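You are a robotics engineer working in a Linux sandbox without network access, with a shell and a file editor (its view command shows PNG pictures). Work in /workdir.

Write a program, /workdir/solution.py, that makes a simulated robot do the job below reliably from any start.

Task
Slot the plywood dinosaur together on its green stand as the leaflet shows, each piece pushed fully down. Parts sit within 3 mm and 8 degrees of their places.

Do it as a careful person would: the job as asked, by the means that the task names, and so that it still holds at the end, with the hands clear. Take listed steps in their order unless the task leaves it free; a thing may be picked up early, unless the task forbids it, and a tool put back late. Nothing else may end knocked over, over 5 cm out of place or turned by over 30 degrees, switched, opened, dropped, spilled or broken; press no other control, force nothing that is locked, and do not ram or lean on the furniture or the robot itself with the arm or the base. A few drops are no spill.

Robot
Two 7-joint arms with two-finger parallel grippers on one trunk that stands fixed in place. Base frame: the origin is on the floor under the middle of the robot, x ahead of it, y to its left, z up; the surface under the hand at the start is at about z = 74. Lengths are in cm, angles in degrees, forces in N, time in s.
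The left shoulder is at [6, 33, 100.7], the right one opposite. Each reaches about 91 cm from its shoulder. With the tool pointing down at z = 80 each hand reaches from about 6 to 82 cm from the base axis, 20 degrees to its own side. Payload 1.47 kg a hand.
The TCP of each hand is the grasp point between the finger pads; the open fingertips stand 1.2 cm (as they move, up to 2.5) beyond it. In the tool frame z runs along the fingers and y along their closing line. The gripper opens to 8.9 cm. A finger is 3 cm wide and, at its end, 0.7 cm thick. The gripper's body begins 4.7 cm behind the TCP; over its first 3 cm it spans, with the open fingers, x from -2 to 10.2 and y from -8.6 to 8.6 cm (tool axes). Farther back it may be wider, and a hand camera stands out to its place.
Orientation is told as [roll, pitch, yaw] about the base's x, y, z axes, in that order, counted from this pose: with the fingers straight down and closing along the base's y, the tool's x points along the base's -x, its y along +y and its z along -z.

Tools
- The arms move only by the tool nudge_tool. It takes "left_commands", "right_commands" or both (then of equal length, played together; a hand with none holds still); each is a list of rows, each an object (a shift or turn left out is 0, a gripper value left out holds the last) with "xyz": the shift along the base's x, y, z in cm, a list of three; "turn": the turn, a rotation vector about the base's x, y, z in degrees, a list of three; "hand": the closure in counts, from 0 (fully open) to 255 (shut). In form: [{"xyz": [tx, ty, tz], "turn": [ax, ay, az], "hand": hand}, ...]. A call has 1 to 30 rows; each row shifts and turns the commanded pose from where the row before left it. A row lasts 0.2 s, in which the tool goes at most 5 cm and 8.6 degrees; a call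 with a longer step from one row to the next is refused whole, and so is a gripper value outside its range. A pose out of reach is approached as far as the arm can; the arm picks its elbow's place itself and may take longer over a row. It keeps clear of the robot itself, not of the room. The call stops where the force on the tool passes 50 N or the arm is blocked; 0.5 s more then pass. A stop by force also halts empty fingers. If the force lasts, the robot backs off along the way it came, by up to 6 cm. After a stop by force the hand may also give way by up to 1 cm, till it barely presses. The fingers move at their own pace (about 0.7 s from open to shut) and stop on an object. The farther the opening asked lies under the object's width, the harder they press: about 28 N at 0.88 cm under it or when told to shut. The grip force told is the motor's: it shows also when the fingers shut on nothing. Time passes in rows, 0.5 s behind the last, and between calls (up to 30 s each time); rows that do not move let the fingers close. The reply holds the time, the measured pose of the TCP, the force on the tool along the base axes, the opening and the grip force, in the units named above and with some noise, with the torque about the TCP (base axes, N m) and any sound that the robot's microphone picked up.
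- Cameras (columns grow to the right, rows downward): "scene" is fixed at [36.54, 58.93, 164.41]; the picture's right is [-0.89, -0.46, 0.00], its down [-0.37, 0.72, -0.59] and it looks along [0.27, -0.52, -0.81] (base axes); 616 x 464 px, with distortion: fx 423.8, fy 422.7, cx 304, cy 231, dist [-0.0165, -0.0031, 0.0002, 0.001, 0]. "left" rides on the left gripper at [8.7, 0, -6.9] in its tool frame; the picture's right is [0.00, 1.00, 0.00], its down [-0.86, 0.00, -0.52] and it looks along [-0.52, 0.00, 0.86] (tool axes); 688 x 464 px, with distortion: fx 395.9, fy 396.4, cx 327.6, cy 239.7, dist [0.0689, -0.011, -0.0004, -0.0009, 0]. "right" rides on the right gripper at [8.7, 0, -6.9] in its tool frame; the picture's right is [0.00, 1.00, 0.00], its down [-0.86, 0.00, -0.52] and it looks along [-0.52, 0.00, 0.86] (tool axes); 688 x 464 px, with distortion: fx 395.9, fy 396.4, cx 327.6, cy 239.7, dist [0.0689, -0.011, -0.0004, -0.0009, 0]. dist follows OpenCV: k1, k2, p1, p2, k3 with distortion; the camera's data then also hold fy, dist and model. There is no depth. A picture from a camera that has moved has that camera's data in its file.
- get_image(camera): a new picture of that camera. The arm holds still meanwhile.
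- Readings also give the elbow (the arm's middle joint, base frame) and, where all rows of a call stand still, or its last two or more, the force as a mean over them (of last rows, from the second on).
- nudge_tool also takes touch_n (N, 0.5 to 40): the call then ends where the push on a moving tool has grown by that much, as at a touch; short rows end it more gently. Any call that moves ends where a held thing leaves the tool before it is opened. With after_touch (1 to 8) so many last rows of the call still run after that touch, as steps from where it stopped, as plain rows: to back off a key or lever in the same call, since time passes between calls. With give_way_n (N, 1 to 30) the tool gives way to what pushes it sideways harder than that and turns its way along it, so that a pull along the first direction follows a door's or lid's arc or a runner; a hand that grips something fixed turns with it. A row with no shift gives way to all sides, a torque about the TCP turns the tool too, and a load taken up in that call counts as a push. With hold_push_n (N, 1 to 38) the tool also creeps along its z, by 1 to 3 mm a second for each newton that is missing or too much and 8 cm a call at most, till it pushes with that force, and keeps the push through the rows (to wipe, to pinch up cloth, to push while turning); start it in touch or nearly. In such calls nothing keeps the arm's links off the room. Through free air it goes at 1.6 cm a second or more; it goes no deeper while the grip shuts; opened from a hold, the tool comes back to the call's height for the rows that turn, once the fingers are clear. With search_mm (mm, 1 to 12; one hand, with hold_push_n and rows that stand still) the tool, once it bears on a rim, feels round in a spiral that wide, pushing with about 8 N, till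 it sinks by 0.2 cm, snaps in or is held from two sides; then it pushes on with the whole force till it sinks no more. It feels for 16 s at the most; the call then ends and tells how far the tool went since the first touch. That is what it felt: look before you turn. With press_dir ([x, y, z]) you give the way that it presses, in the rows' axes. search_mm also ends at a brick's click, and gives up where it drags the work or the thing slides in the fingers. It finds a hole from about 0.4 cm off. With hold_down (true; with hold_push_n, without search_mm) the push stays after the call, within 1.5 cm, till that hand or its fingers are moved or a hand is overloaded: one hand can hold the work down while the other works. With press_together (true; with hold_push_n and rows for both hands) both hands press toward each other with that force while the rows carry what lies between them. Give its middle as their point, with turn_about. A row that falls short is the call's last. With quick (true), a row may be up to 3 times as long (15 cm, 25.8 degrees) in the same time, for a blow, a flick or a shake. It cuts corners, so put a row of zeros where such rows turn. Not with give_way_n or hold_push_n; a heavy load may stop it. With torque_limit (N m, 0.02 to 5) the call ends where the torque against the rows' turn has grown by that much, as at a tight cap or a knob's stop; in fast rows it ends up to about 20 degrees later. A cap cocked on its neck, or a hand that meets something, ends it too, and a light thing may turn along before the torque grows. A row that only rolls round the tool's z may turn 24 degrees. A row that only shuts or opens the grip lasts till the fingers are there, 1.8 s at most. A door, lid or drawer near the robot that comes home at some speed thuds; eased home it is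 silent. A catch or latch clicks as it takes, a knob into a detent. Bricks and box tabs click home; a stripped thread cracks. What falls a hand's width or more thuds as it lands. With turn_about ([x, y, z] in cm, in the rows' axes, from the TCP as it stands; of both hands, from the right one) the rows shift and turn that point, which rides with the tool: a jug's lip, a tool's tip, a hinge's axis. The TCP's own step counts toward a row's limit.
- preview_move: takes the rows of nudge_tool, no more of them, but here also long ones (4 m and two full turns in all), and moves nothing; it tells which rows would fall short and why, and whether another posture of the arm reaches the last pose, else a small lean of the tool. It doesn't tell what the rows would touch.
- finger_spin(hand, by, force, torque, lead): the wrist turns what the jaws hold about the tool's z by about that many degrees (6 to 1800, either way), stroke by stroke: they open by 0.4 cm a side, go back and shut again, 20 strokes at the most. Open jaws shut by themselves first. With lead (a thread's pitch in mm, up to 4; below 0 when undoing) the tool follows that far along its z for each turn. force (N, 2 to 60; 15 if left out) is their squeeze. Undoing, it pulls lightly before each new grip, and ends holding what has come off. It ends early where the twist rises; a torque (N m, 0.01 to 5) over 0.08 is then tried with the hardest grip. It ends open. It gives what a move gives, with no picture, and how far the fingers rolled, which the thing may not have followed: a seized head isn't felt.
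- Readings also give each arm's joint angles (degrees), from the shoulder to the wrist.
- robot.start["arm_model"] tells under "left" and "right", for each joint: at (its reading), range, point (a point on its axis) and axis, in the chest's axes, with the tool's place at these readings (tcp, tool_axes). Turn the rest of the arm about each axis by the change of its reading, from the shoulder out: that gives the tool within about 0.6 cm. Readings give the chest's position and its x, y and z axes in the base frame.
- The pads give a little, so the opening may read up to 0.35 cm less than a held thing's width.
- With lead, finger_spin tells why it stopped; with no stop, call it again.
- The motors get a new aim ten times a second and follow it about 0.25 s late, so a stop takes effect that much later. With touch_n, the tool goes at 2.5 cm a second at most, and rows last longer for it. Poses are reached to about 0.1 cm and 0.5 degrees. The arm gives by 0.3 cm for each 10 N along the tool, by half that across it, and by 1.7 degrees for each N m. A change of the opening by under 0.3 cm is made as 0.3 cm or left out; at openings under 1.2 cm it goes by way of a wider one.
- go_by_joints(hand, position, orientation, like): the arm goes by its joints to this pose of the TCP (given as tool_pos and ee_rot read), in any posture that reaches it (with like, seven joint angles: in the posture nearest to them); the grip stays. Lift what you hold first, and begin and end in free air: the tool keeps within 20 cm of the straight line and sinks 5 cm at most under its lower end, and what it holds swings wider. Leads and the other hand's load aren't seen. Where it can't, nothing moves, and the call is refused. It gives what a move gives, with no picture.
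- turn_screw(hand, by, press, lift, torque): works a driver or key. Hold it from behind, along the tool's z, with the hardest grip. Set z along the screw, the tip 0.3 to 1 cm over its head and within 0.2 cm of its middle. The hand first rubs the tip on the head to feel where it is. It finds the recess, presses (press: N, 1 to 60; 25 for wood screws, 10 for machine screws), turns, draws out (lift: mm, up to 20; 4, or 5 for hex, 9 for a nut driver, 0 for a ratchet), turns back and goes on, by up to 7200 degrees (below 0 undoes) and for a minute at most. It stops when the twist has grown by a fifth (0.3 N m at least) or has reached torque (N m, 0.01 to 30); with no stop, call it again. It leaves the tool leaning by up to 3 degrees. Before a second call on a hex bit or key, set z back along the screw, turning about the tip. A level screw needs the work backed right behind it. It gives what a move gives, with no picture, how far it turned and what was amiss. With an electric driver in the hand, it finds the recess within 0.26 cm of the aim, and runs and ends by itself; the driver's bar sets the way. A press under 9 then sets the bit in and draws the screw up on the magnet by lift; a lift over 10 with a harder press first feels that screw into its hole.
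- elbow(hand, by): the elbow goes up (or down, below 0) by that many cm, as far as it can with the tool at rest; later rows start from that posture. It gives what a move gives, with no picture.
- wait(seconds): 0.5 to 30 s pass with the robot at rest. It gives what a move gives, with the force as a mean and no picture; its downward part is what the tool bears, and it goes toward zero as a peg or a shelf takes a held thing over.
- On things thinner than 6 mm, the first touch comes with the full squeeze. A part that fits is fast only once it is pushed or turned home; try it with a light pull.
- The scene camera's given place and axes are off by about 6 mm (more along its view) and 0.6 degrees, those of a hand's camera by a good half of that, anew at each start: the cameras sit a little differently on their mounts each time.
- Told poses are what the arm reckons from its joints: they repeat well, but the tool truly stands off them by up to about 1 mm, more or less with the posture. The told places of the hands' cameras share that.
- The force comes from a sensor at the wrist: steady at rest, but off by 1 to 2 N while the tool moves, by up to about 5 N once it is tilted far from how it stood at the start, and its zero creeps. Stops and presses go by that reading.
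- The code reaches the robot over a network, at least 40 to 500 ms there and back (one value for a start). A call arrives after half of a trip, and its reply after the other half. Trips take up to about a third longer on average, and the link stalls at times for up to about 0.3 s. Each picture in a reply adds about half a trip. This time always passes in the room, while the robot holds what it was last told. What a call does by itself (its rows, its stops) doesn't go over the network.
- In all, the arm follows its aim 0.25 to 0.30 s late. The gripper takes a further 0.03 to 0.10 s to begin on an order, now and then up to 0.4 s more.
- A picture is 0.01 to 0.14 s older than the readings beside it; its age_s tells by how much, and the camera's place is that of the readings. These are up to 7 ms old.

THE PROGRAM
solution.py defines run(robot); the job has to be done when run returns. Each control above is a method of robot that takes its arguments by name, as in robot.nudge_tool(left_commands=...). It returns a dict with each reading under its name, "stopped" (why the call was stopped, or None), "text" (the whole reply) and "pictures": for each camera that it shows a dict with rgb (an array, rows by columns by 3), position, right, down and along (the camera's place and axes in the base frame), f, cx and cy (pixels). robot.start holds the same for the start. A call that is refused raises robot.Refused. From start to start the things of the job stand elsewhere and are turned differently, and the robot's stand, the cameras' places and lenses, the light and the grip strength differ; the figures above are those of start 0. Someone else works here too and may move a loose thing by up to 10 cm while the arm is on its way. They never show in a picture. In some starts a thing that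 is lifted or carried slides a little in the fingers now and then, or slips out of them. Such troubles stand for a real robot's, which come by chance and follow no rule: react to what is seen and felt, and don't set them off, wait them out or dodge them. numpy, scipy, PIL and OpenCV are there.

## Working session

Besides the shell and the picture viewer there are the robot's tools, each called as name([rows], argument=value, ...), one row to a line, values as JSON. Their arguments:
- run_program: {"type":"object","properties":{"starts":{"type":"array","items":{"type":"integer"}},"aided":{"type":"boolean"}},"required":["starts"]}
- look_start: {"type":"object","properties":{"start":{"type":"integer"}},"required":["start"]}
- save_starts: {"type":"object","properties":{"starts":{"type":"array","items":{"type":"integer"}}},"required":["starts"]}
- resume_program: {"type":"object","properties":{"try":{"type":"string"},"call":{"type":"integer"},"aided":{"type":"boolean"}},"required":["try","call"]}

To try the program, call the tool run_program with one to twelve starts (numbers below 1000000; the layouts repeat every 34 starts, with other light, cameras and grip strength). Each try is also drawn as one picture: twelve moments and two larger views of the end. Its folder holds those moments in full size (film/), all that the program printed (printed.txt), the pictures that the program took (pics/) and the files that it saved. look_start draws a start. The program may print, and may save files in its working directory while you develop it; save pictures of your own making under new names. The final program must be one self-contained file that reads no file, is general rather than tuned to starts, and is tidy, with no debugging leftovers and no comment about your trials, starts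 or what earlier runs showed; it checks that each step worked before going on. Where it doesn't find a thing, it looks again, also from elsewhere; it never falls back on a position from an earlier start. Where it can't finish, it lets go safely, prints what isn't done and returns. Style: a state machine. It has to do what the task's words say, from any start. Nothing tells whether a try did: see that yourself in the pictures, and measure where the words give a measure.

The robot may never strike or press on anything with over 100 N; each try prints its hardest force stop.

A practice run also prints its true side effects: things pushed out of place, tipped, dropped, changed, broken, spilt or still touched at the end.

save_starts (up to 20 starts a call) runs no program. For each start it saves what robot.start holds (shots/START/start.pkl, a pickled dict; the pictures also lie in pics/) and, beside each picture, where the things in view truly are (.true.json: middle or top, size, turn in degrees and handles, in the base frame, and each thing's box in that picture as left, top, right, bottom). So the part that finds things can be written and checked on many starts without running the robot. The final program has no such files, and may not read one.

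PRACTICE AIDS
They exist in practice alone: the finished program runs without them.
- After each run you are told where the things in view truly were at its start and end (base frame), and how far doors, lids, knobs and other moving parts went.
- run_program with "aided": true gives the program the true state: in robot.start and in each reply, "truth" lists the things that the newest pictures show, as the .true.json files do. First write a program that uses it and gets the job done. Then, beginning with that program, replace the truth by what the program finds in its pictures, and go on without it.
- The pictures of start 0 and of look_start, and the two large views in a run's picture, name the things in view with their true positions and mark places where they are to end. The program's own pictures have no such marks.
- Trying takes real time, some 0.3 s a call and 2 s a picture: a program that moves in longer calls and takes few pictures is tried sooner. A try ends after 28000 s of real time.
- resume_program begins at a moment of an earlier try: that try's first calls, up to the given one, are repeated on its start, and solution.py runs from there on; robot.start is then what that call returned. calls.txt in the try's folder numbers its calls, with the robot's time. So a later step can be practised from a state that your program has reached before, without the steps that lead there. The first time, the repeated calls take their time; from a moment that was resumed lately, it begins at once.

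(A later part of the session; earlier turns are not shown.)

```bash
cd /workdir && cat src/30_vision.py src/40_arm.py
```

```text
# ---------------------------------------------------------------- fitting shapes to pictures

class View:
    """A picture, its camera's place, and the bodies that may stand in front of the lens."""

    def __init__(self, picture, chain, white, blinds=()):
        self.chain, self.blinds = chain, list(blinds)
        self.focal = np.array([picture["f"], picture.get("fy", picture["f"])])
        self.centre = np.array([picture["cx"], picture["cy"]])
        self.lens = np.array(picture.get("dist", np.zeros(5)), float)
        self.rgb = cv2.GaussianBlur(np.asarray(picture["rgb"], np.float32) / np.float32(white), (0, 0), 0.7)
        self.size = np.array(self.rgb.shape[1::-1])
        self.masks = {}

    @property
    def T(self):
        return chained(self.chain)

    def match(self, colour, pixels):
        """How well the pixels have that colour, from 0 to 1."""
        if colour not in self.masks:
            hue, tolerance, least, most = COLOURS[colour]
            h, s, v = cv2.split(cv2.cvtColor(self.rgb, cv2.COLOR_RGB2HSV))
            fits = np.clip(2 - np.abs(wrap(h - hue)) / tolerance, 0, 1)
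            fits *= np.clip(1 + np.minimum(s - least, most - s) / 0.12, 0, 1)
            self.masks[colour] = np.uint8(255 * fits * np.clip(v / 10 - 1, 0, 1))
        return self.sample(self.masks[colour], pixels) / np.float32(255)

    def project(self, points):
        """Pixels of points of the base frame; far outside the picture for those not in view."""
        local = apply(inverse(self.T), points)
        depth = np.maximum(local[..., 2], 0.5)
        x, y = local[..., 0] / depth, local[..., 1] / depth
        k1, k2, p1, p2, k3 = self.lens
        r2 = np.minimum(x * x + y * y, 2)
        gain = 1 + r2 * (k1 + r2 * (k2 + r2 * k3))
        bent = np.stack([x * gain + 2 * p1 * x * y + p2 * (r2 + 2 * x * x),
                         y * gain + 2 * p2 * x * y + p1 * (r2 + 2 * y * y)], -1)
        return np.where(((r2 < 2) & (depth > 0.5))[..., None], bent * self.focal + self.centre, -1000)

    def shows(self, pixels, border=0):
        return ((pixels >= border) & (pixels <= self.size - 1 - border)).all(-1)

    @staticmethod
    def sample(image, pixels):
        return cv2.remap(image, pixels.astype(np.float32), None, cv2.INTER_LINEAR, borderMode=cv2.BORDER_REPLICATE)

    def unhidden(self, points, bodies, margin=0.1):
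        seen = np.ones(len(points), bool)
        eye = self.T[:3, 3]
        for body in [*bodies, *self.blinds]:
            back = inverse(body.T)
            seen[seen] = ~body.shape.hides(apply(back, points[seen]), apply(back, eye), margin)
        return seen


class Edges:
    """The edges of one body that one view should show, and the picture's edges near them."""

    def __init__(self, view, body, others, reach):
        self.view, self.body = view, body
        shape, T = body.shape, body.T
        eye = apply(inverse(T), view.T[:3, 3])
        sight = eye - shape.points
        far = np.linalg.norm(sight, axis=1)
        sight /= far[:, None]
        facing_a, facing_b = np.sum(sight * shape.normals_a, 1), np.sum(sight * shape.normals_b, 1)
        outline = (facing_a > 0) != (facing_b > 0)
        rim_pixels = facing_b * (shape.high[2] - shape.low[2]) * view.focal[0] / far
        blurred = (shape.tangents[:, 2] == 0) & (rim_pixels > 0.7) & (rim_pixels < 2.5)
        crease = (facing_a > 0) & (rim_pixels > 2.5) & shape.sharp
        keep = np.flatnonzero((outline | crease) & ~blurred & (np.abs(np.sum(sight * shape.tangents, 1)) < 0.97))
        keep = keep[view.shows(view.project(apply(T, shape.points[keep])), 4)]
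        lifted = shape.points[keep] + 0.03 * (shape.normals_a[keep] + shape.normals_b[keep])
        keep = keep[~shape.hides(lifted, eye, -0.025)]
        keep = keep[view.unhidden(apply(T, shape.points[keep]), [b for b in others if b is not body])]
        self.points, self.outline = shape.points[keep], outline[keep]
        self.count = len(keep)
        if self.count:
            self.pixels = view.project(apply(T, self.points))
            along = view.project(apply(T, self.points + 0.01 * shape.tangents[keep])) - self.pixels
            along /= np.linalg.norm(along, axis=1, keepdims=True)
            self.across = along[:, ::-1] * (1, -1)
            inward = -0.01 * (shape.normals_a[keep] + shape.normals_b[keep])
            inward = view.project(apply(T, self.points + inward)) - self.pixels
            self.across[np.sum(inward * self.across, 1) > 0] *= -1
            self._find_steps(along, int(reach) + 4)

    def _find_steps(self, along, reach):
        """Steps of colour on a line across each edge point: where they lie and how likely they are."""
        offsets = np.arange(-reach, reach + 1)
        lines = self.pixels[:, None] + offsets[:, None] * self.across[:, None]
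        rgb = sum(self.view.sample(self.view.rgb, lines + k * along[:, None]) for k in (-1.5, 0, 1.5)) / 3
        slope = np.linalg.norm(rgb[:, 2:] - rgb[:, :-2], axis=2)
        before, here, after = slope[:, :-2], slope[:, 1:-1], slope[:, 2:]
        peak = (here >= before) & (here > after)
        self.steps = offsets[2:-2] + peak * 0.5 * (after - before) / np.maximum(2 * here - before - after, 1e-6)
        contrast = here / (rgb[:, 2:-2].mean(2) + 30)
        match = self.view.match(self.body.shape.colour, lines)
        inside, outside = match[:, :-4], match[:, 4:]
        suits = np.where(self.outline[:, None], (0.05 + 0.95 * inside) * (1 - 0.6 * outside),
                         0.05 + 0.6 * np.minimum(inside, outside))
        self.likely = peak * np.clip((contrast - 0.04) / 0.16, 0, 1) * suits

    def moved(self, points):
        return np.sum((self.view.project(points) - self.pixels) * self.across, 1)

    def errors(self, spread):
        """For each point, the pixels to the edge that it most likely belongs to, and a weight."""
        to_steps = self.steps - self.moved(apply(self.body.T, self.points))[:, None]
        votes = self.likely * np.exp(-0.5 * (to_steps / spread) ** 2)
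        total = votes.sum(1)
        return np.sum(votes * to_steps, 1) / (total + 1e-9), total / (total + 0.15)

    def jacobian(self, free):
        points = apply(self.body.T, self.points)
        moved = self.moved(points)
        slope = np.stack([(self.moved(points + 1e-3 * axis) - moved) * 1e3 for axis in np.eye(3)], 1)
        columns = np.zeros((self.count, len(free), 6))
        for chain, sign in ((self.body.chain, 1), (self.view.chain, -1)):
            T = np.eye(4)
            for link in chain:
                axes = (T @ link.base)[:3, :3]
                T = T @ link.T
                if link in free:
                    twist = np.hstack([slope @ axes, np.cross(points - T[:3, 3], slope) @ axes])
                    columns[:, free.index(link)] += sign * twist * link.sigma
        return columns.reshape(self.count, -1)


def edges_in(shots, reach):
    found = [Edges(view, body, [*bodies, *others], reach) for view, bodies, others in shots for body in bodies]
    return [edges for edges in found if edges.count]


def fit(shots, free, reaches=(8, 4, 2)):
    """Moves the free links till the bodies' edges lie on those in the pictures.

    Each shot is (view, bodies to fit, other bodies that may hide them).
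    """
    for reach in reaches:
        found = edges_in(shots, reach)
        for spread in np.array([0.6, 0.5, 0.4, 0.35]) * reach:
            spread = max(spread, 0.8)
            normal = np.eye(6 * len(free))
            pull = -np.concatenate([link.change for link in free])
            for edges in found:
                errors, weights = edges.errors(spread)
                jacobian = edges.jacobian(free)
                weighted = jacobian.T * (weights / (1 + spread ** 2))
                normal += weighted @ jacobian
                pull += weighted @ errors
            for link, step in zip(free, np.linalg.solve(normal, pull).reshape(-1, 6)):
                link.step(step)


def agreement(shots):
    """The share of the bodies' outlines that the pictures show where they should be."""
    weights = [edges.errors(1.0)[1][edges.outline] for edges in edges_in(shots, 2)]
    return sum(np.sum(w > 0.4) for w in weights) / (sum(len(w) for w in weights) + 5)


# ---------------------------------------------------------------- the arms

DOWN = turn("y", 180)
TIP = 2.5
FULL_OPENING = 8.9
WRIST_BEHIND, WRIST_ASIDE, LONGEST_STRETCH = 24.7, 7.6, 63.3
ROW_CM, ROW_DEGREES, ROWS_A_CALL = 4.0, 8.0, 30
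FINEST_SHIFT, FINEST_TURN = 0.1, 0.5

# The hand: fingers as seen along the tool's x (from the pad's lower edge), the rest as seen along its y.
ALONG_X = pose(rot=[[0, 0, 1], [1, 0, 0], [0, 1, 0]])
FINGER = [Shape([[(0, 0), (0.72, 0), (0.72, -4), (0, -4)]], -1.6, 1.6, None),
          Shape([[(0.7, -1.3), (1.45, -1.3), (1.45, -4), (0.7, -4)]], -0.9, 0.9, None),
          Shape([[(0, -3.9), (1.7, -3.9), (3.5, -5.7), (4.4, -8), (4.4, -10), (0, -10)]], -1.9, 1.9, None, 0.5)]
PALM = [Shape([[(-2, -4.7), (2, -4.7), (4.5, -9), (4.5, -28), (-6.5, -28), (-6.5, -11), (-2, -7.7)]], -5, 5, None, 0.6),
        Shape([[(7, -7.5), (10.2, -5.6), (12, -8.7), (4, -17), (4, -12)]], -2, 2, None, 0.6)]


def tip_length(opening):
    """How far the fingertips stand beyond the TCP."""
    return TIP - 5.5 + math.sqrt(5.5 ** 2 - (opening / 2 - 0.85) ** 2)


def finger_bodies(T, opening):
    return [Body(shape, Link(T @ turn("z", side) @ shift(0, opening / 2, tip_length(opening)) @ ALONG_X))
            for side in (0, 180) for shape in FINGER]


def hand_bodies(T, opening):
    return finger_bodies(T, opening) + [Body(shape, Link(T @ UPRIGHT)) for shape in PALM]


def clamped(T):
    """A piece's pose in the tool's frame once the pads have pressed it flat between them."""
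    normal = np.array([0, math.copysign(1, T[1, 2]), 0])
    across = T[:3, 0] * (1, 0, 1) / math.hypot(T[0, 0], T[2, 0])
    return pose(T[:3, 3] * (1, 0, 1), np.column_stack([across, np.cross(normal, across), normal]))


def camera_pose(picture):
    u, _, vt = np.linalg.svd(np.array([picture["right"], picture["down"], picture["along"]]).T)
    return pose(picture["position"], u @ vt)


def colour_cast(rgb):
    """The colour that the camera gives to grey, from the table and the other pale things."""
    pixels = np.asarray(rgb, float)[::4, ::4].reshape(-1, 3) + 1
    cast = np.ones(3)
    for most in (0.3, 0.15):
        even = pixels / cast
        pale = pixels[(even.min(1) > (1 - most) * even.max(1)) & (even.max(1) > np.percentile(even.max(1), 25))]
        if len(pale) > 200:
            cast = np.median(pale / pale.mean(1, keepdims=True), 0)
    return cast


class Trouble(Exception):
    """A step did not go as it should."""


class Arm:
    """One arm with its gripper and camera."""

    def __init__(self, robot, side):
        self.robot, self.side = robot, side
        self.sign = 1 if side == "left" else -1
        start = robot.start
        chest = pose(start["chest position"], np.array(start["chest axes"]).T)
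        self.shoulder = apply(chest, start["arm_model"][side]["point"][0])
        self.link = Link(np.eye(4))
        self.holding = False
        self._read(start)
        picture = start["pictures"][side]
        self.white = colour_cast(picture["rgb"])
        self.mounts = [inverse(self.T) @ camera_pose(picture)]
        self.mount = self.mounts[0]
        self.mount_error = Link(np.eye(4), (0.25,) * 6)

    @property
    def T(self):
        return self.link.T

    def _read(self, reply):
        def value(name):
            return reply[f"{self.side}_{name}"]
        attitude = Rotation.from_euler("xyz", value("ee_rot"), degrees=True).as_matrix()
        self.link.reset(pose(value("tool_pos"), attitude) @ DOWN, (0,) * 6)
        self.force, self.opening, self.joints = np.array(value("wrist_force")), value("grip_width"), value("joint angles")
        self.stopped = reply["stopped"]
        if self.holding and (self.opening < PLY / 2 or "left the tool" in str(self.stopped)):
            self.holding = False
            raise Trouble(f"the piece slipped out of the {self.side} hand")

    # Seeing

    def look(self):
        picture = self.robot.get_image(camera=self.side)["pictures"][self.side]
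        camera = camera_pose(picture)
        self.mounts.append(inverse(self.T) @ camera)
        mounts = np.array(self.mounts)
        self.mount = pose(mounts[:, :3, 3].mean(0), Rotation.from_matrix(mounts[:, :3, :3]).mean().as_matrix())
        self.link.reset(camera @ inverse(self.mount), (0,) * 6)
        return View(picture, (Link(camera, (0.06,) * 6), self.mount_error), self.white,
                    finger_bodies(self.T, self.opening))

    def sighting(self, point, distance, heading, tilt):
        """The tool pose at which the camera looks at the point. Tilt leans the tool away from the camera's side."""
        T = turn("z", heading) @ turn("y", tilt) @ DOWN
        return shift(*(point - apply(T @ self.mount, (0, 0, distance)))) @ T

    # Reaching

    def stretch(self, T):
        """From the shoulder to the wrist (cm), and how far the last joint is off its middle (degrees)."""
        to_wrist = (0, 0, -WRIST_BEHIND) - apply(inverse(T), self.shoulder)
        return math.hypot(math.hypot(*to_wrist[:2]) - WRIST_ASIDE, to_wrist[2]), bearing(to_wrist)

    def reaches(self, T, spare=0):
        length, roll = self.stretch(T)
        return 25 < length < LONGEST_STRETCH - spare and abs(roll) < 145

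    def strain(self, T):
        length, roll = self.stretch(T)
        return (max(0, length - 56) / 6) ** 2 + (roll / 120) ** 2

    def is_wound_up(self):
        return max(abs(angle) for angle in self.joints[0:5:2]) > 120 or abs(self.joints[6]) > 165

    def outline(self, T):
        """Points along the middle of the hand, its camera and the forearm, with the tool at T."""
        hand = apply(T, [(0, 0, 0), (0, 0, -8), (9, 0, -8), (0, 0, -16), (0, 0, -WRIST_BEHIND)])
        return np.vstack([hand, np.linspace(hand[-1], self.shoulder + (0, 0, 29), 8)])

    def room(self, T, other):
        """How far this arm's middle line, with the tool at T, is from that of the other arm."""
        return np.linalg.norm(self.outline(T)[:, None] - other.outline(other.T), axis=-1).min()

    def way(self, start, target):
        """Poses on the straight way between two poses, turning the way round that the last joint allows."""
        def heading(T):
            about = bearing(apply(T, (0, 0, -WRIST_BEHIND)) - self.shoulder) + 180 + self.stretch(T)[1]
            level = T @ DOWN
            return about + wrap(bearing((level[0, 0] + level[1, 1], level[1, 0] - level[0, 1])) - about)
        first, last = heading(start), heading(target)
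        lean, end = (turn("z", -first) @ start)[:3, :3], (turn("z", -last) @ target)[:3, :3]
        swing = rot_vector(end @ lean.T)
        count = 2 + int(max(gap(start, target)[0] / 2, abs(last - first) / 5, np.linalg.norm(swing) / 0.1))
        return [shift(*(start[:3, 3] + t * (target - start)[:3, 3])) @ turn("z", first + t * (last - first))
                @ pose(rot=rot_matrix(t * swing) @ lean) for t in np.linspace(0, 1, count)]

    # Moving

    def nudge(self, rows, **options):
        self._read(self.robot.nudge_tool(**{f"{self.side}_commands": rows}, **options))
        return not self.stopped

    def _rows(self, poses, step, step_degrees):
        poses = [self.T, *poses]
        gaps = np.array([gap(a, b) for a, b in zip(poses, poses[1:])]) / (step, step_degrees)
        marks = np.append(0, np.cumsum(gaps.max(1) + 1e-6))
        stops = np.linspace(0, marks[-1], math.ceil(marks[-1]) + 1)
        places = np.stack([np.interp(stops, marks, [T[axis, 3] for T in poses]) for axis in range(3)], 1)
        attitudes = Slerp(marks, Rotation.from_matrix([T[:3, :3] for T in poses]))(stops)
        turns = (attitudes[1:] * attitudes[:-1].inv()).as_rotvec(degrees=True)
        return [{"xyz": xyz.tolist(), "turn": by.tolist()} for xyz, by in zip(np.diff(places, axis=0), turns)]

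    def _preview(self, rows):
        return self.robot.preview_move(**{f"{self.side}_commands": rows[:ROWS_A_CALL]})["text"]

    def can_follow(self, poses):
        return "fall short" not in self._preview(self._rows(poses, 2 * ROW_CM, 2 * ROW_DEGREES))

    def has_posture_for(self, T):
        return "no clear posture" not in self._preview(self._rows([T], 2 * ROW_CM, 2 * ROW_DEGREES))

    def move(self, *poses, step=ROW_CM, **options):
        """Goes through the poses; False where a call was stopped."""
        rows = self._rows(poses, step, ROW_DEGREES)
        return all(self.nudge(rows[i:i + ROWS_A_CALL], **options) for i in range(0, len(rows), ROWS_A_CALL))

    def move_by_joints(self, T):
        """Goes to the pose with the elbow up and no joint wound up; False where it can't."""
        length, roll = self.stretch(T)
        like = [-self.sign * bearing(apply(T, (0, 0, -WRIST_BEHIND)) - self.shoulder), 2 * length - 90, 0,
                215 - 2.4 * length, 0, 70, self.sign * roll]
        attitude = Rotation.from_matrix((T @ DOWN)[:3, :3]).as_euler("xyz", degrees=True)
        try:
            self._read(self.robot.go_by_joints(hand=self.side, position=T[:3, 3].tolist(),
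                                               orientation=attitude.tolist(), like=like))
        except self.robot.Refused:
            return False
        return not self.stopped

    def settle(self, target, point):
        """Takes out what is left of the error in the pose, most exactly for a point of the tool's frame."""
        for turning in (True, True, False, False, False):
            by = np.degrees(rot_vector(target[:3, :3] @ self.T[:3, :3].T))
            by *= turning * (np.abs(by) > 0.6 * FINEST_TURN)
            off = (target - self.T)[:3, 3] if by.any() else apply(target, point) - apply(self.T, point)
            off *= np.abs(off) > np.array([0.55, 0.55, 1.5]) * FINEST_SHIFT
            if by.any() or off.any():
                self.nudge([{"xyz": np.clip(off, -1, 1).tolist(), "turn": np.clip(by, -3, 3).tolist()}])

    def rise(self, by, **options):
        return self.move(shift(z=by) @ self.T, **options)

    def advance(self, by, **options):
        return self.move(self.T @ shift(z=by), **options)

    # Gripping

    def set_opening(self, opening):
        if abs(opening - self.opening) > 0.2:
            self.nudge([{"hand": round(float(np.interp(opening, (0, 0.4, 1.6, FULL_OPENING), (255, 240, 209, 0))))}])

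    def grasp(self, width):
        """Shuts the fingers; False unless they stop on something of about that width."""
        self.set_opening(0)
        self.holding = abs(self.opening - width) < 0.4 * width
        return self.holding

    def let_go(self, opening):
        self.holding = False
        self.set_opening(opening)
```

```bash
cd /workdir && cat src/50_scene.py src/55_search.py src/58_grips.py
```

```text
# ---------------------------------------------------------------- what is where

TABLE_Z = 74.0
MAP_CELL = 0.5
MAP_X, MAP_Y = np.arange(15, 105, MAP_CELL), np.arange(-70, 105, MAP_CELL)

# How far a piece may be off its nominal pose: along and about its own x, y and z.
IN_GROOVE = (0.4, 0.02, 0.05, 1.0, 0.3, 0.05)
IN_HAND = (0.3, 0.3, 0.03, 0.3, 0.3, 3.0)
IN_PLACE = (0.03, 0.05, 0.03, 0.3, 0.2, 0.2)
AT_REST = (0.15, 0.15, 0.15, 0.7, 0.7, 0.7)
LOOSE = (0.5, 0.5, 0.5, 8, 8, 8)
AGREES, MISSING = 0.45, 0.3


def map_cells(points):
    return tuple(np.clip(np.rint((points[..., axis] - marks[0]) / MAP_CELL), 0, len(marks) - 1).astype(int)
                 for axis, marks in ((1, MAP_Y), (0, MAP_X)))


class TableMap:
    """The views' colours, laid onto a level plane."""

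    def __init__(self, views, z, bodies=()):
        points = grid(MAP_X, MAP_Y, z)
        self.views = [(view, view.project(points)) for view in views]
        self.seen = []
        for view, pixels in self.views:
            seen = view.shows(pixels)
            seen[seen] = view.unhidden(points[seen], bodies, 0.3)
            steepness = (view.T[2, 3] - z) / np.linalg.norm(view.T[:3, 3] - points, axis=-1)
            self.seen.append(seen * steepness ** 6)

    def share(self, colours):
        """For each cell, how surely it has one of the colours and how surely it has none."""
        total = sum(seen * np.max([view.match(colour, pixels) for colour in colours], 0)
                    for (view, pixels), seen in zip(self.views, self.seen))
        weight = sum(self.seen)
        return np.float32(total / (weight + 0.01)), np.float32((weight - total) / (weight + 0.01))

    def matches(self, colours, distance, radius, yaws, count):
        """Where an outline (given by its distance function) is best filled by the colours and not overrun."""
        has, lacks = self.share(colours)
        steps = np.arange(-round(radius / MAP_CELL), round(radius / MAP_CELL) + 1) * MAP_CELL
        around = grid(steps, steps, 0)
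        scores = []
        for yaw in yaws:
            outside = distance(apply(turn("z", -yaw), around))
            inner, ring = outside < -0.1, (outside > 0.4) & (outside < 2.5)
            scores.append(sum(cv2.filter2D(image, -1, np.float32(area / area.sum()), borderType=cv2.BORDER_CONSTANT)
                              for image, area in ((has, inner), (lacks, ring))) - 1)
        best, which = np.max(scores, 0), np.argmax(scores, 0)
        for _ in range(count):
            row, column = np.unravel_index(best.argmax(), best.shape)
            if best[row, column] > 0.3:
                yield MAP_X[column], MAP_Y[row], yaws[which[row, column]]
            cv2.circle(best, (int(column), int(row)), round(2.5 / MAP_CELL), -1, -1)


class Scene:
    """The bases and the pieces, kept up to date from pictures."""

    def __init__(self):
        self.bases, self.pieces = make_bases(), make_pieces()
        self.stand = self.bases[0]
        self.table = Base("table", None, np.eye(4), None)
        self.backdrop = {}
        self.backbone = next(piece for piece in self.pieces if piece.name == "backbone")

    def bodies(self, without=()):
        known = [base for base in self.bases if base.found] + [piece for piece in self.pieces if piece.holder]
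        return [body for body in known if body not in without]

    def group(self, base):
        return [base] + [piece for piece in self.pieces if piece.holder is base]

    def unmounted(self):
        return [piece for piece in self.pieces if piece.holder is not self.stand]

    def note_found(self, piece, T):
        """Books a piece that was found at T as mounted, as standing in a groove or as lying loose."""
        for way in piece.turns:
            off, askew = gap(T @ way, self.as_mounted(piece).T)
            if off < 0.25 and askew < 4:
                return piece.attach(self.stand, piece.goal, IN_PLACE)
        for base, seat in self.parking_places(piece):
            aside = apply(inverse(base.link.T @ seat), T[:3, 3])[0]
            for way in piece.turns:
                off, askew = gap(T @ way, base.link.T @ seat @ shift(aside))
                if off < 0.25 and askew < 4 and abs(aside) < 3.5:
                    return piece.attach(base, seat @ shift(aside), IN_GROOVE)
        return piece.attach(self.table, T, AT_REST)

    def as_mounted(self, piece):
        return Body(piece.shape, self.stand.link, Link(piece.goal))

    def note_backdrop(self, views):
        """Notes where on the table's plane the room has a piece's colour: floor, wall, leaflet, the table itself."""
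        table = TableMap(views, TABLE_Z, self.bodies())
        for colour in {piece.shape.colour for piece in self.pieces}:
            self.backdrop[colour] = cv2.erode(table.share([colour])[1], np.ones((3, 3))) < 0.5

    def shots(self, views, bodies):
        return [(view, bodies, self.bodies(without=bodies)) for view in views]

    def agreement(self, views, *bodies):
        return agreement(self.shots(views, bodies))

    def refit(self, views, base, held=None):
        """Fits a base, its pieces and a held piece anew, as the first view's hand reckons places.
        Tells how well the base and its pieces agree with the views."""
        x, y, yaw = base.place
        base.put(x, y, TABLE_Z, yaw, doubt=0.5)
        bodies = self.group(base) + [held] * bool(held)
        cameras = [view.chain[0] for view in views[1:]]
        fit(self.shots(views, bodies), cameras + [body.link for body in (base, held) if body], (10, 6, 3))
        fit(self.shots(views, bodies), cameras + [body.link for body in bodies], (3, 2))
        return self.agreement(views, *self.group(base))

    def refit_piece(self, views, piece):
        """Fits one piece anew, as the first view's hand reckons places. Tells how well it agrees with the views."""
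        fit(self.shots(views, [piece]), [piece.link, *(view.chain[0] for view in views[1:])], (10, 6, 3, 2))
        return self.agreement(views, piece)

    def forget_missing(self, views, pieces):
        """Books the pieces that the views don't show in their places as lost, and returns them."""
        missing = [piece for piece in pieces if piece.holder and self.agreement(views, piece) < MISSING]
        for piece in missing:
            piece.lose()
        return missing

    def find_in_hand(self, views, piece):
        """Fits a piece that is held by its faces and may have slid or turned between the pads."""
        held, options = piece.link.T, []
        for slide, angle in itertools.product((0, 0.7, 1.4, 2.1, 2.8), (0, -8, 8, -18, 18)):
            piece.link.reset(turn("y", angle) @ held @ shift(y=-slide), IN_HAND)
            fit(self.shots(views, [piece]), [piece.link], (10, 5, 2))
            options.append((min(self.agreement([view], piece) for view in views), piece.link.T))
            if options[-1][0] > 0.75:
                break
        piece.link.reset(clamped(max(options, key=lambda option: option[0])[1]), IN_HAND)

    def find_base(self, views, base):
        """Searches the whole table for a base, with the pieces that it is known to hold."""
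        length, width, height = base.size
        colours = set(COLOURS) - {"grey", "white", "stand", "green"} if base.name == "block" else [base.shape.colour]
        twins = [other for other in self.bases if other is not base and other.found and other.name == base.name]
        before, tried = base.place, []
        for x, y, yaw in TableMap(views, TABLE_Z + height).matches(
                colours, lambda p: (np.abs(p[..., :2]) - (length / 2, width / 2)).max(-1),
                math.hypot(length, width) / 2 + 3, np.arange(0, 180, 3), 8):
            if any(math.dist((x, y), twin.place[:2]) < width - 2 for twin in twins):
                continue
            nearest = [min(views, key=lambda view: np.abs(view.project((x, y, TABLE_Z)) / view.size - 0.5).max())]
            for end in (0, 180):
                base.put(x, y, TABLE_Z, yaw + end, doubt=1)
                fit(self.shots(nearest, self.group(base)), [base.link], (10, 6, 3, 2))
                if base is not self.stand or self.head_mark_lead(views) > 0:
                    tried.append((self.agreement(nearest, *self.group(base)), base.place))
        score, (x, y, yaw) = max(tried + [(AGREES, before)])
        base.put(x, y, TABLE_Z, yaw, doubt=0.5)
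        base.found = base.found or score > AGREES
        return score > AGREES

    def head_mark_lead(self, views):
        """How much more white print the stand shows at its head end than at its tail end."""
        patch = grid(np.arange(8.5, 15, 0.1), np.arange(-1.5, 1.5, 0.1), self.stand.size[2])
        print_at = {0: [0], 180: [0]}
        for view, end in itertools.product(views, print_at):
            points = apply(self.stand.T @ turn("z", end), patch).reshape(-1, 3)
            pixels = view.project(points)
            seen = view.shows(pixels) & view.unhidden(points, self.bodies(without=[self.stand]), 0.3)
            if seen.mean() > 0.3:
                print_at[end].append(1 - view.match("stand", pixels[None, seen]).mean())
        return max(print_at[180]) - max(print_at[0])

    def find_stored(self, views, piece):
        """Finds in which groove the piece stands."""
        options = []
        for base, seat in self.parking_places(piece):
            piece.attach(base, seat, IN_GROOVE)
            fit(self.shots(views, [piece]), [piece.link], (5, 2))
            options.append((self.agreement(views, piece), base, piece.link.T))
        score, base, T = max(options, key=lambda option: option[0])
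        piece.attach(base, T, IN_GROOVE)
        if score < AGREES:
            piece.lose()

    def parking_places(self, piece):
        """The free seats that the grooves offer to the piece."""
        for base in self.bases:
            if base.name == "batten" or piece is not self.backbone:
                offsets = range(-14, 15, 7) if base.name == "batten" and piece is not self.backbone else [0]
                for groove, offset, way in itertools.product(base.grooves, offsets, piece.faces):
                    if all(abs((inverse(groove) @ other.link.T)[2, 3]) > 1
                           for other in self.group(base)[1:] if other is not piece):
                        yield base, groove @ way @ shift(offset - piece.shape.middle[0])


# ---------------------------------------------------------------- finding a piece in any pose

class Traces:
    """What one view says about a missing piece, ray by ray: for it where its colour shows and nothing
    known accounts for that, against it where another colour shows."""

    FOCAL, FAR = 160, 150

    def __init__(self, view, colour, bodies, backdrop):
        self.half = (view.size / view.focal * self.FOCAL / 2).astype(int)
        self.from_base = inverse(view.T)
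        eye = view.T[:3, 3]
        ends = apply(view.T, grid(*(np.arange(-n, n + 1) / self.FOCAL for n in self.half), 1) * self.FAR)
        pixels = view.project(ends)
        to_table = (eye[2] - TABLE_Z) / np.maximum(eye[2] - ends[..., 2], 1e-3)
        bodies = [*bodies, *view.blinds]
        cuts = np.array([body.shape.cuts(apply(inverse(body.T), ends.reshape(-1, 3)), apply(inverse(body.T), eye), 0.1)
                         .reshape(to_table.shape) for body in bodies] + [to_table])
        self.depth = np.float32(cuts.min(0) * self.FAR + 1) * view.shows(pixels)
        self.depth[[0, -1]] = self.depth[:, [0, -1]] = 0

        match, rgb = view.match(colour, pixels), view.sample(view.rgb, pixels) + 1
        brightness = rgb.sum(-1)
        tint = rgb / brightness[..., None]
        brighter = brightness * cv2.blur(match, (61, 61)) / (cv2.blur(match * brightness, (61, 61)) + 1)
        foremost = cuts.argmin(0)
        known = backdrop[map_cells(eye + (ends - eye) * to_table[..., None])] & (foremost == len(bodies))
        known = known * np.clip((1.5 - brighter) / 0.25, 0, 1)
        for i, body in enumerate(bodies):
            covered = foremost == i
            likeness = 1
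            if body.shape.colour:
                own = tint[covered & (view.match(body.shape.colour, pixels) > 0.5)]
                likeness = len(own) and np.clip(2 - np.linalg.norm(tint - np.median(own, 0), axis=-1) / 0.035, 0, 1)
            known = np.maximum(known, likeness * cv2.dilate(np.uint8(covered), np.ones((3, 3))))
        self.evidence = cv2.medianBlur(np.float32(match * (1 - known)), 3) - 0.7 * (1 - match)
        self.blur(0.5)

    def blur(self, rays):
        self.blurred = cv2.GaussianBlur(self.evidence, (0, 0), rays)

    def votes(self, poses, points):
        """For each pose, the mean evidence at the piece's points, weighted by how large its face appears."""
        local = np.float32(self.from_base @ poses)
        x, y, z = (local[:, axis, :3] @ np.float32(points.T) + local[:, axis, 3:] for axis in range(3))
        z = np.maximum(z, 1)
        column, row = (np.clip(u * self.FOCAL / z + n + 0.5, 0, 2 * n).astype(int) for u, n in zip((x, y), self.half))
        sight = np.stack([x.mean(1), y.mean(1), z.mean(1)], 1)
        far = np.linalg.norm(sight, axis=1)
        size = (0.25 + 0.75 * np.abs(np.sum(sight * local[:, :3, 2], 1)) / far) * (36 / np.maximum(far, 30)) ** 2
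        return size * (self.blurred[row, column] * (z < self.depth[row, column])).mean(1)


class Search:
    """Tries a swarm of poses against the views, and lets the best of them improve by small random changes."""

    def __init__(self, scene, views, piece):
        self.scene, self.views, self.piece = scene, views, piece
        self.others = scene.bodies(without=[piece])
        colour = piece.shape.colour
        self.traces = [Traces(view, colour, self.others, scene.backdrop[colour]) for view in views]
        self.points = piece.shape.inner_points(math.sqrt(piece.shape.area / 70), 0.1)
        self.random = np.random.default_rng(0)

    def scores(self, poses):
        heights = poses[:, 2, :3] @ self.points.T + poses[:, 2, 3:]
        return sum(traces.votes(poses, self.points) for traces in self.traces) - np.maximum(TABLE_Z - heights, 0).mean(1)

    def spots(self, near):
        """Groups of places at which several views show the piece's colour, the most promising first."""
        places = np.vstack([grid(MAP_X[::2], MAP_Y[::2], TABLE_Z + z).reshape(-1, 3) for z in np.arange(0.4, 22, 1.2)])
        support = sum(traces.votes(poses_at(places), np.zeros((1, 3))) for traces in self.traces)
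        support /= 1 + (np.linalg.norm((places - near)[:, :2], axis=1) / 20) ** 2
        for _ in range(6):
            around = np.linalg.norm(places - places[support.argmax()], axis=1) < self.piece.shape.radius + 3
            yield places[around][np.argsort(-support[around])[:round(4 * self.piece.shape.area)]]
            support[around] = -1

    def seeds(self, places, count):
        """Random poses that each cover one of the places."""
        attitudes = Rotation.from_quat(self.random.normal(size=(count, 4)))
        return poses_at(self.random.choice(places, count) - attitudes.apply(self.random.choice(self.points, count)),
                        attitudes)

    def improved(self, poses, reach, tries=24):
        """For each pose, the best of some that lie within about `reach` of it."""
        shape = self.piece.shape
        levers = np.linalg.norm(self.points.std(0) * (1 - np.eye(3)), axis=1)
        steps = self.random.normal(size=(len(poses), tries, 6)) * np.linspace(0, reach, tries)[:, None]
        steps = steps.reshape(-1, 6)
        turns = Rotation.from_rotvec(steps[:, 3:] / levers)
        changes = poses_at(steps[:, :3] + shape.middle - turns.apply(shape.middle), turns)
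        trials = poses[:, None] @ changes.reshape(-1, tries, 4, 4)
        return trials[np.arange(len(poses)), self.scores(trials.reshape(-1, 4, 4)).reshape(-1, tries).argmax(1)]

    def best_distinct(self, poses, count):
        poses = poses[np.argsort(-self.scores(poses))[:5 * count]]
        marks = np.array([[apply(T @ way, self.points[::6]) for way in self.piece.turns] for T in poses])
        kept = []
        for i in range(len(poses)):
            if np.linalg.norm(marks[kept] - marks[i, 0], axis=-1).mean(-1).min(initial=9) > 0.8:
                kept.append(i)
        return poses[kept[:count]]

    def likely_poses(self, places):
        poses = self.seeds(places, 30000)
        for count, blur, reach in ((300, 3, 1.5), (100, 2, 1.0), (40, 1.2, 0.5), (20, 0.7, 0.25)):
            for traces in self.traces:
                traces.blur(blur)
            poses = self.best_distinct(poses, count)
            for _ in range(8):
                poses = self.improved(poses, reach)
        return self.best_distinct(poses, 8)

    def result(self, near):
        """How well the edges of the likeliest pose agree with the pictures, and that pose."""
        options = []
        for places in self.spots(near):
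            for T in self.likely_poses(places):
                body = Body(self.piece.shape, Link(T, LOOSE))
                shots = [(view, [body], self.others) for view in self.views]
                fit(shots, list(body.chain), (8, 5, 3, 2))
                options.append((agreement(shots) * min(1, self.scores(body.T[None])[0] / 0.1), body.T))
            if max(score for score, _ in options) > 0.75:
                break
        return max(options, key=lambda option: option[0])


# ---------------------------------------------------------------- grips

APPROACH_OPENING, RELEASE_OPENING = 1.6, 1.25
HALF_FINGER = 1.5

# T is the tool's pose in the piece's frame; the fingers come with the opening and stop at the width.
Grip = namedtuple("Grip", "cost T width opening", defaults=(PLY, APPROACH_OPENING))


def by_cost(options):
    return sorted(options, key=lambda option: option[0])


def top_grips(piece):
    """Ways to hold a piece by its faces in the middle of its top."""
    asides = (0, -2.8, 2.8) if piece.name == "backbone" else (0,)
    for way, tilt, less, aside in itertools.product((np.eye(4), FLIP), range(-20, 51, 5), (0, 0.3, 0.6, 0.8, 1), asides):
        cost = (abs(tilt - 10) / 15) ** 2 + 3 * less + abs(aside) / 2
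        pinch = shift(aside, piece.shape.high[1] - piece.bite + less + 1)
        yield Grip(cost, pinch @ way @ turn("z", tilt) @ UPRIGHT @ shift(z=1 - TIP))


def face_grips(piece):
    """Ways to hold a piece by its faces from any side: best where much is pinched, near its middle."""
    inner = piece.shape.inner_points(0.25, 0)
    for angle in range(0, 360, 15):
        points = apply(turn("z", -angle), inner)
        for aside, bite in itertools.product(np.arange(points[:, 0].min(), points[:, 0].max(), 0.8), (3.2, 2.0)):
            strip = points[np.abs(points[:, 0] - aside) < HALF_FINGER]
            tip = strip[:, 1].max() - bite
            pinched = strip[strip[:, 1] > tip]
            area = piece.shape.area * len(pinched) / len(points)
            if area > 2:
                cost = 10 / area + math.dist(pinched.mean(0), points.mean(0)) / 3
                for way in (np.eye(4), FLIP):
                    yield Grip(cost, turn("z", angle) @ shift(aside, tip) @ way @ UPRIGHT @ shift(z=-TIP))


def edge_grips(piece):
    """Ways to pinch a lying piece between two opposite edges, with the fingers' ends or with their corners."""
    shape = piece.shape
    rim = shape.normals_a[:, 2] > 0
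    points, normals = shape.points[rim] * (1, 1, 0), shape.normals_b[rim]
    middle = shape.inner_points(0.25, 0).mean(0)
    for point, normal in zip(points, normals):
        widths = np.linalg.norm(points - point, axis=1) + 1e-9
        axes = (points - point) / widths[:, None]
        squareness = np.minimum(-axes @ normal, np.sum(axes * normals, 1)) * (widths > 1) * (widths < FULL_OPENING - 0.8)
        best = squareness.argmax()
        slant, width, axis = math.degrees(math.acos(min(1, squareness[best]))), widths[best], axes[best]
        if slant > 22:
            continue
        cost = (slant / 10) ** 2 + abs(np.cross(middle - point, axis)[2]) / 3 + max(0, width - 7) + 1 / width
        between = pose(point + axis * width / 2) @ turn("z", bearing(axis) - 90)
        for face, end, side, (tilt, aside) in itertools.product(
                (np.eye(4), FLIP), (0, 180), (1, -1), ((0, 0.2), (0, 1.1), (20, 1.4), (35, 1.5), (50, 1.5))):
            T = (between @ face @ turn("z", end) @ shift(z=PLY / 2) @ turn("y", -side * tilt)
                 @ shift(-side * aside, 0, -tip_length(width)))
            yield Grip(cost + tilt / 40, T, width, min(width + 1.2, FULL_OPENING))


def is_from_above(grip):
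    """Whether a piece held so can be stood upright."""
    return abs(grip.T[2, 1]) > 0.95 and grip.T[1, 2] < -0.55


def is_centred(grip, piece):
    """Whether a piece held so can be pushed into its slot without turning in the fingers."""
    return is_from_above(grip) and abs(apply(grip.T, (0, 0, TIP - 1))[0]) < piece.shape.radius / 5
```

```bash
cd /workdir && cat src/60_plan.py
```

```text
# ---------------------------------------------------------------- planning

HEADROOM, LEEWAY, SAG, STANDOFF = 3.0, 2.0, 6.0, 5.0
HAND_CLOUD = np.vstack([apply(body.T, body.shape.points[::4]) for body in hand_bodies(np.eye(4), APPROACH_OPENING)])

# The seat is the piece's pose in the holder's frame.
Plan = namedtuple("Plan", "cost piece arm grip holder seat")


def is_clear(these, those, margin):
    """Whether two sets of bodies are more than the margin apart."""
    those = [(body.shape, inverse(body.T)) for body in those]
    for body in these:
        a, T = body.shape, body.T
        for b, to_b in those:
            a_in_b = to_b @ T
            if b.box_distance(apply(a_in_b, a.middle)) < a.radius + margin and (
                    b.is_near(apply(a_in_b, a.points), margin) or a.is_near(apply(inverse(a_in_b), b.points), margin)):
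                return False
    return True


def swept(bodies, distances, direction=(0, 0, 1)):
    return [Body(body.shape, Link(pose(np.multiply(direction, by)) @ body.T)) for by in distances for body in bodies]


class Planner:
    """Finds grips and ways for one piece, or for an empty hand, among all the other things."""

    def __init__(self, scene, arms, piece=None):
        self.scene, self.arms, self.piece = scene, arms, piece
        self.obstacles = scene.bodies(without=[piece, *(other for other in scene.pieces if other.holder in arms)])
        heights = np.full((len(MAP_Y), len(MAP_X)), TABLE_Z + scene.stand.size[2], np.float32)
        for body in self.obstacles:
            points = apply(body.T, body.shape.points)
            np.maximum.at(heights, map_cells(points), points[:, 2])
        self.heights = cv2.dilate(heights, np.ones((2 * round(LEEWAY / MAP_CELL) + 1,) * 2))

    # Ways

    def _cloud(self, grip):
        if grip is None:
            return HAND_CLOUD
        return np.vstack([HAND_CLOUD, apply(inverse(grip.T), self.piece.shape.points[::3])])

    def route(self, arm, start, target, grip=None):
        """Poses from over the start to over the target, clear of what stands below; None if there is no such way.
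        A piece is carried low. An empty hand stays over the tallest thing where it reaches that high."""
        cloud, way = self._cloud(grip), arm.way(start, target)
        needs = np.array([(self.heights[map_cells(points)] - points[:, 2]).max() for points in (apply(T, cloud) for T in way)])
        needs = cv2.dilate(needs[None], np.ones((1, 3)))[0]
        needs = np.minimum(np.maximum.accumulate(needs), np.maximum.accumulate(needs[::-1])[::-1])
        poses = []
        for T, need in zip(way, needs):
            wish = need if grip else max(need, self.heights.max() - apply(T, cloud)[:, 2].min())
            lifts = np.maximum(np.linspace(wish + HEADROOM, need + HEADROOM / 3, 8), 0)
            poses.append(next(filter(arm.reaches, (shift(z=lift) @ T for lift in lifts)), None))
            if poses[-1] is None:
                return None
        return poses

    def lift_for_swing(self, T, grip=None):
        """How much higher the tool has to be to begin or end a move by joints."""
        return max(0, self.heights.max() + SAG - apply(T, self._cloud(grip))[:, 2].min())

    def aloft(self, arm, T, grip=None):
        T = shift(z=self.lift_for_swing(T, grip)) @ T
        inward = (arm.shoulder - T[:3, 3]) * (1, 1, 0)
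        nearer = (pose(inward * share) @ T for share in np.arange(0, 0.5, 0.01))
        return next((T for T in nearer if arm.stretch(T)[0] < LONGEST_STRETCH - 1), T)

    # Standing a piece in a slot or groove

    def is_free(self, T, opening):
        """Whether the hand can come straight down to the pose T, and leave it."""
        return is_clear(swept(hand_bodies(T, opening), (0, 1.5, 3.5)), self.obstacles, 0.2)

    def transfer(self, holds, source, holder, seat):
        """The best of the holds (arm and grip) to bring the piece to its seat with.
        Source is the pose at which the piece has to be picked up first, if it has to."""
        def ends(plan):
            return [T @ plan.grip.T for T in (source, holder.link.T @ plan.seat) if T is not None]

        plans = [Plan(grip.cost, self.piece, arm, grip, holder, seat @ way) for arm, grip in holds for way in self.piece.turns]
        plans = [plan._replace(cost=plan.cost + sum(map(plan.arm.strain, ends(plan))))
                 for plan in plans if all(map(plan.arm.reaches, ends(plan)))]
        for plan in by_cost(plans):
            *starts, end = ends(plan)
            if (self.is_free(end, RELEASE_OPENING) and all(self.is_free(T, APPROACH_OPENING) for T in starts)
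                    and self.route(plan.arm, ends(plan)[0], end, plan.grip)):
                return plan
        return None

    def top_holds(self):
        return list(itertools.product(self.arms, top_grips(self.piece)))

    def direct(self, holds, source=None):
        holds = [(arm, grip) for arm, grip in holds if is_centred(grip, self.piece)]
        return self.transfer(holds, source, self.scene.stand, self.piece.goal)

    def relay(self, holds, source=None):
        """A way to stand the piece in a free groove, from which it can go onto the dinosaur."""
        holds = [(arm, grip) for arm, grip in holds if is_from_above(grip)]
        options = []
        for base, seat in self.scene.parking_places(self.piece):
            T = base.link.T @ seat
            way_in = swept([Body(self.piece.shape, Link(T))], (2, 6, 10))
            if holds and is_clear(way_in, self.obstacles, 0.5) and not self.is_under_backbone(T, margin=1.2):
                first = self.transfer(holds, source, base, seat)
                second = first and self.direct(self.top_holds(), T)
                if second:
                    options.append(first._replace(cost=first.cost + second.cost))
        return next(iter(by_cost(options)), None)

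    def is_under_backbone(self, T, margin):
        """Whether the piece, standing at T, could not be lifted out past the mounted backbone."""
        fingers = finger_bodies(T @ by_cost(top_grips(self.piece))[0].T, APPROACH_OPENING)
        way_out = swept([Body(self.piece.shape, Link(T))], (0, 4, 8)) + fingers
        return not is_clear(way_out, [self.scene.as_mounted(self.scene.backbone)], margin)

    # Taking up a loose piece and passing it to the other hand

    def rescues(self, tried):
        """Arm, grip and the way out for the piece as it lies, the best first; last those near what was tried."""
        piece, options = self.piece, []
        knob = (0, piece.shape.high[1] - 1, 0)
        farthest = max(apply(body.T, body.shape.points)[:, 0].max() for body in self.scene.bodies())
        for extra, grips in ((0, top_grips), (1, face_grips), (3, edge_grips)):
            for grip in grips(piece):
                T = piece.T @ grip.T
                lean = math.degrees(math.acos(np.clip(-T[2, 2], -1, 1)))
                for arm in self.arms:
                    if lean < 65 and arm.reaches(T, spare=0.5):
                        camera = apply(T, (11, 0, -7))
                        beyond_known = max(0, camera[0] - farthest - (camera[2] - TABLE_Z) / 3)
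                        on_knob = not is_centred(grip, piece) and math.dist(apply(grip.T, (0, 0, TIP)), knob) < 3.5
                        repeats = sum(off < 2 and askew < 30 for off, askew in (gap(T, other) for other in tried))
                        cost = grip.cost + extra + (lean / 35) ** 2 + arm.strain(T) + beyond_known / 2
                        options.append((cost + 2 * on_knob + 3 * repeats, arm, grip))
        for _, arm, grip in by_cost(options):
            way_out = self._way_out(arm, grip) if self._can_get_at(arm, grip) else None
            if way_out is not None:
                yield arm, grip, way_out

    def _can_get_at(self, arm, grip):
        T = self.piece.T @ grip.T @ shift(z=tip_length(grip.width) - tip_length(grip.opening))
        hand, before = hand_bodies(T @ shift(z=-0.4), grip.opening), T @ shift(z=-STANDOFF)
        way_in = swept(hand, (0, 2), -T[:3, 2]) + swept(hand_bodies(before, grip.opening), (0, 3, 7))
        return (min(apply(body.T, body.shape.points)[:, 2].min() for body in hand) > TABLE_Z + 0.1
                and is_clear(hand_bodies(T, grip.opening), [self.piece], 0.3)
                and is_clear(way_in, self.obstacles, 0.15) and self.route(arm, before, before))

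    def _way_out(self, arm, grip):
        """A shift that frees the piece from whatever it lies under or sticks in, so that it can be raised."""
        T = self.piece.T @ grip.T
        back, upward = -T[:3, 2], np.array([0, 0, 1])
        own_top = [(self.piece.T[:3, 1], 4)] * bool(self.piece.T[2, 1] > 0.6)
        sideways = [(turn("z", bearing(back) + angle)[:3, 0] + 0.3 * upward, length)
                    for length in (5, 10) for angle in (0, 45, -45, 90, -90, 135, -135, 180)]
        moving = [self.piece, *hand_bodies(T, grip.width)]
        for direction, length in [*own_top, (upward, 3), (back, 5), *sideways]:
            out = pose(direction * length) @ T
            way = swept(moving, np.arange(1, length), direction) + swept(swept(moving, [length], direction), range(0, 14, 2))
            if arm.reaches(out) and is_clear(way, self.obstacles, -0.15) and self.route(arm, out, out, grip):
                return direction * length
        return None

    def second_grip(self, giver, taker):
        """How the other hand takes the held piece: so that it can stand it up, or else so that its top is free."""
        piece = self.piece
        there = hand_bodies(giver.T, giver.opening) + swept(hand_bodies(giver.T, giver.opening + 1), (0, 3), -giver.T[:3, 2])

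        def fits(grip):
            T = piece.T @ grip.T
            return is_clear(swept(hand_bodies(T, grip.opening + 0.6), (0, 2, 5), -T[:3, 2]), there, 0.4)

        for grips in (top_grips, face_grips):
            holds = [(taker, grip) for grip in by_cost(filter(is_from_above, grips(piece)))[:300] if fits(grip)]
            plan = self.direct(holds) or self.relay(holds)
            if plan:
                return plan.grip
        top = hand_bodies(by_cost(top_grips(piece))[0].T, APPROACH_OPENING)
        return next((grip for grip in by_cost(face_grips(piece))
                     if abs(grip.T[1, 2]) < 0.6 and is_clear(hand_bodies(grip.T, grip.opening), top, 0.6) and fits(grip)), None)

    def meetings(self, giver, taker, grip):
        """Poses of the piece, high over the table, at which both hands reach it with ease."""
        held = Grip(0, inverse(self.piece.link.T))
        between = (giver.shoulder + taker.shoulder) / 2
        place = shift(between[0] + 48, between[1] + 4, TABLE_Z)
        options = []
        for attitude in Rotation.from_quat(np.random.default_rng(0).normal(size=(3000, 4))).as_matrix():
            T = place @ pose(rot=attitude) @ pose(-self.piece.shape.middle)
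            cost = sum(3 * math.dist((T @ hold.T)[:3, 2], (0.3, -0.65 * arm.sign, -0.7)) ** 2
                       for arm, hold in ((giver, held), (taker, grip)))
            options.append((cost, T))
        meetings = []
        for cost, T in by_cost(options)[:150]:
            T = shift(z=max(self.lift_for_swing(T @ hold.T, hold) for hold in (held, grip))) @ T
            if giver.reaches(T @ held.T, 2) and all(taker.reaches(T @ grip.T @ shift(z=z), 2) for z in (0, -12)):
                meetings.append((cost + giver.strain(T @ held.T) + taker.strain(T @ grip.T), T))
        return [T for _, T in by_cost(meetings)]
```

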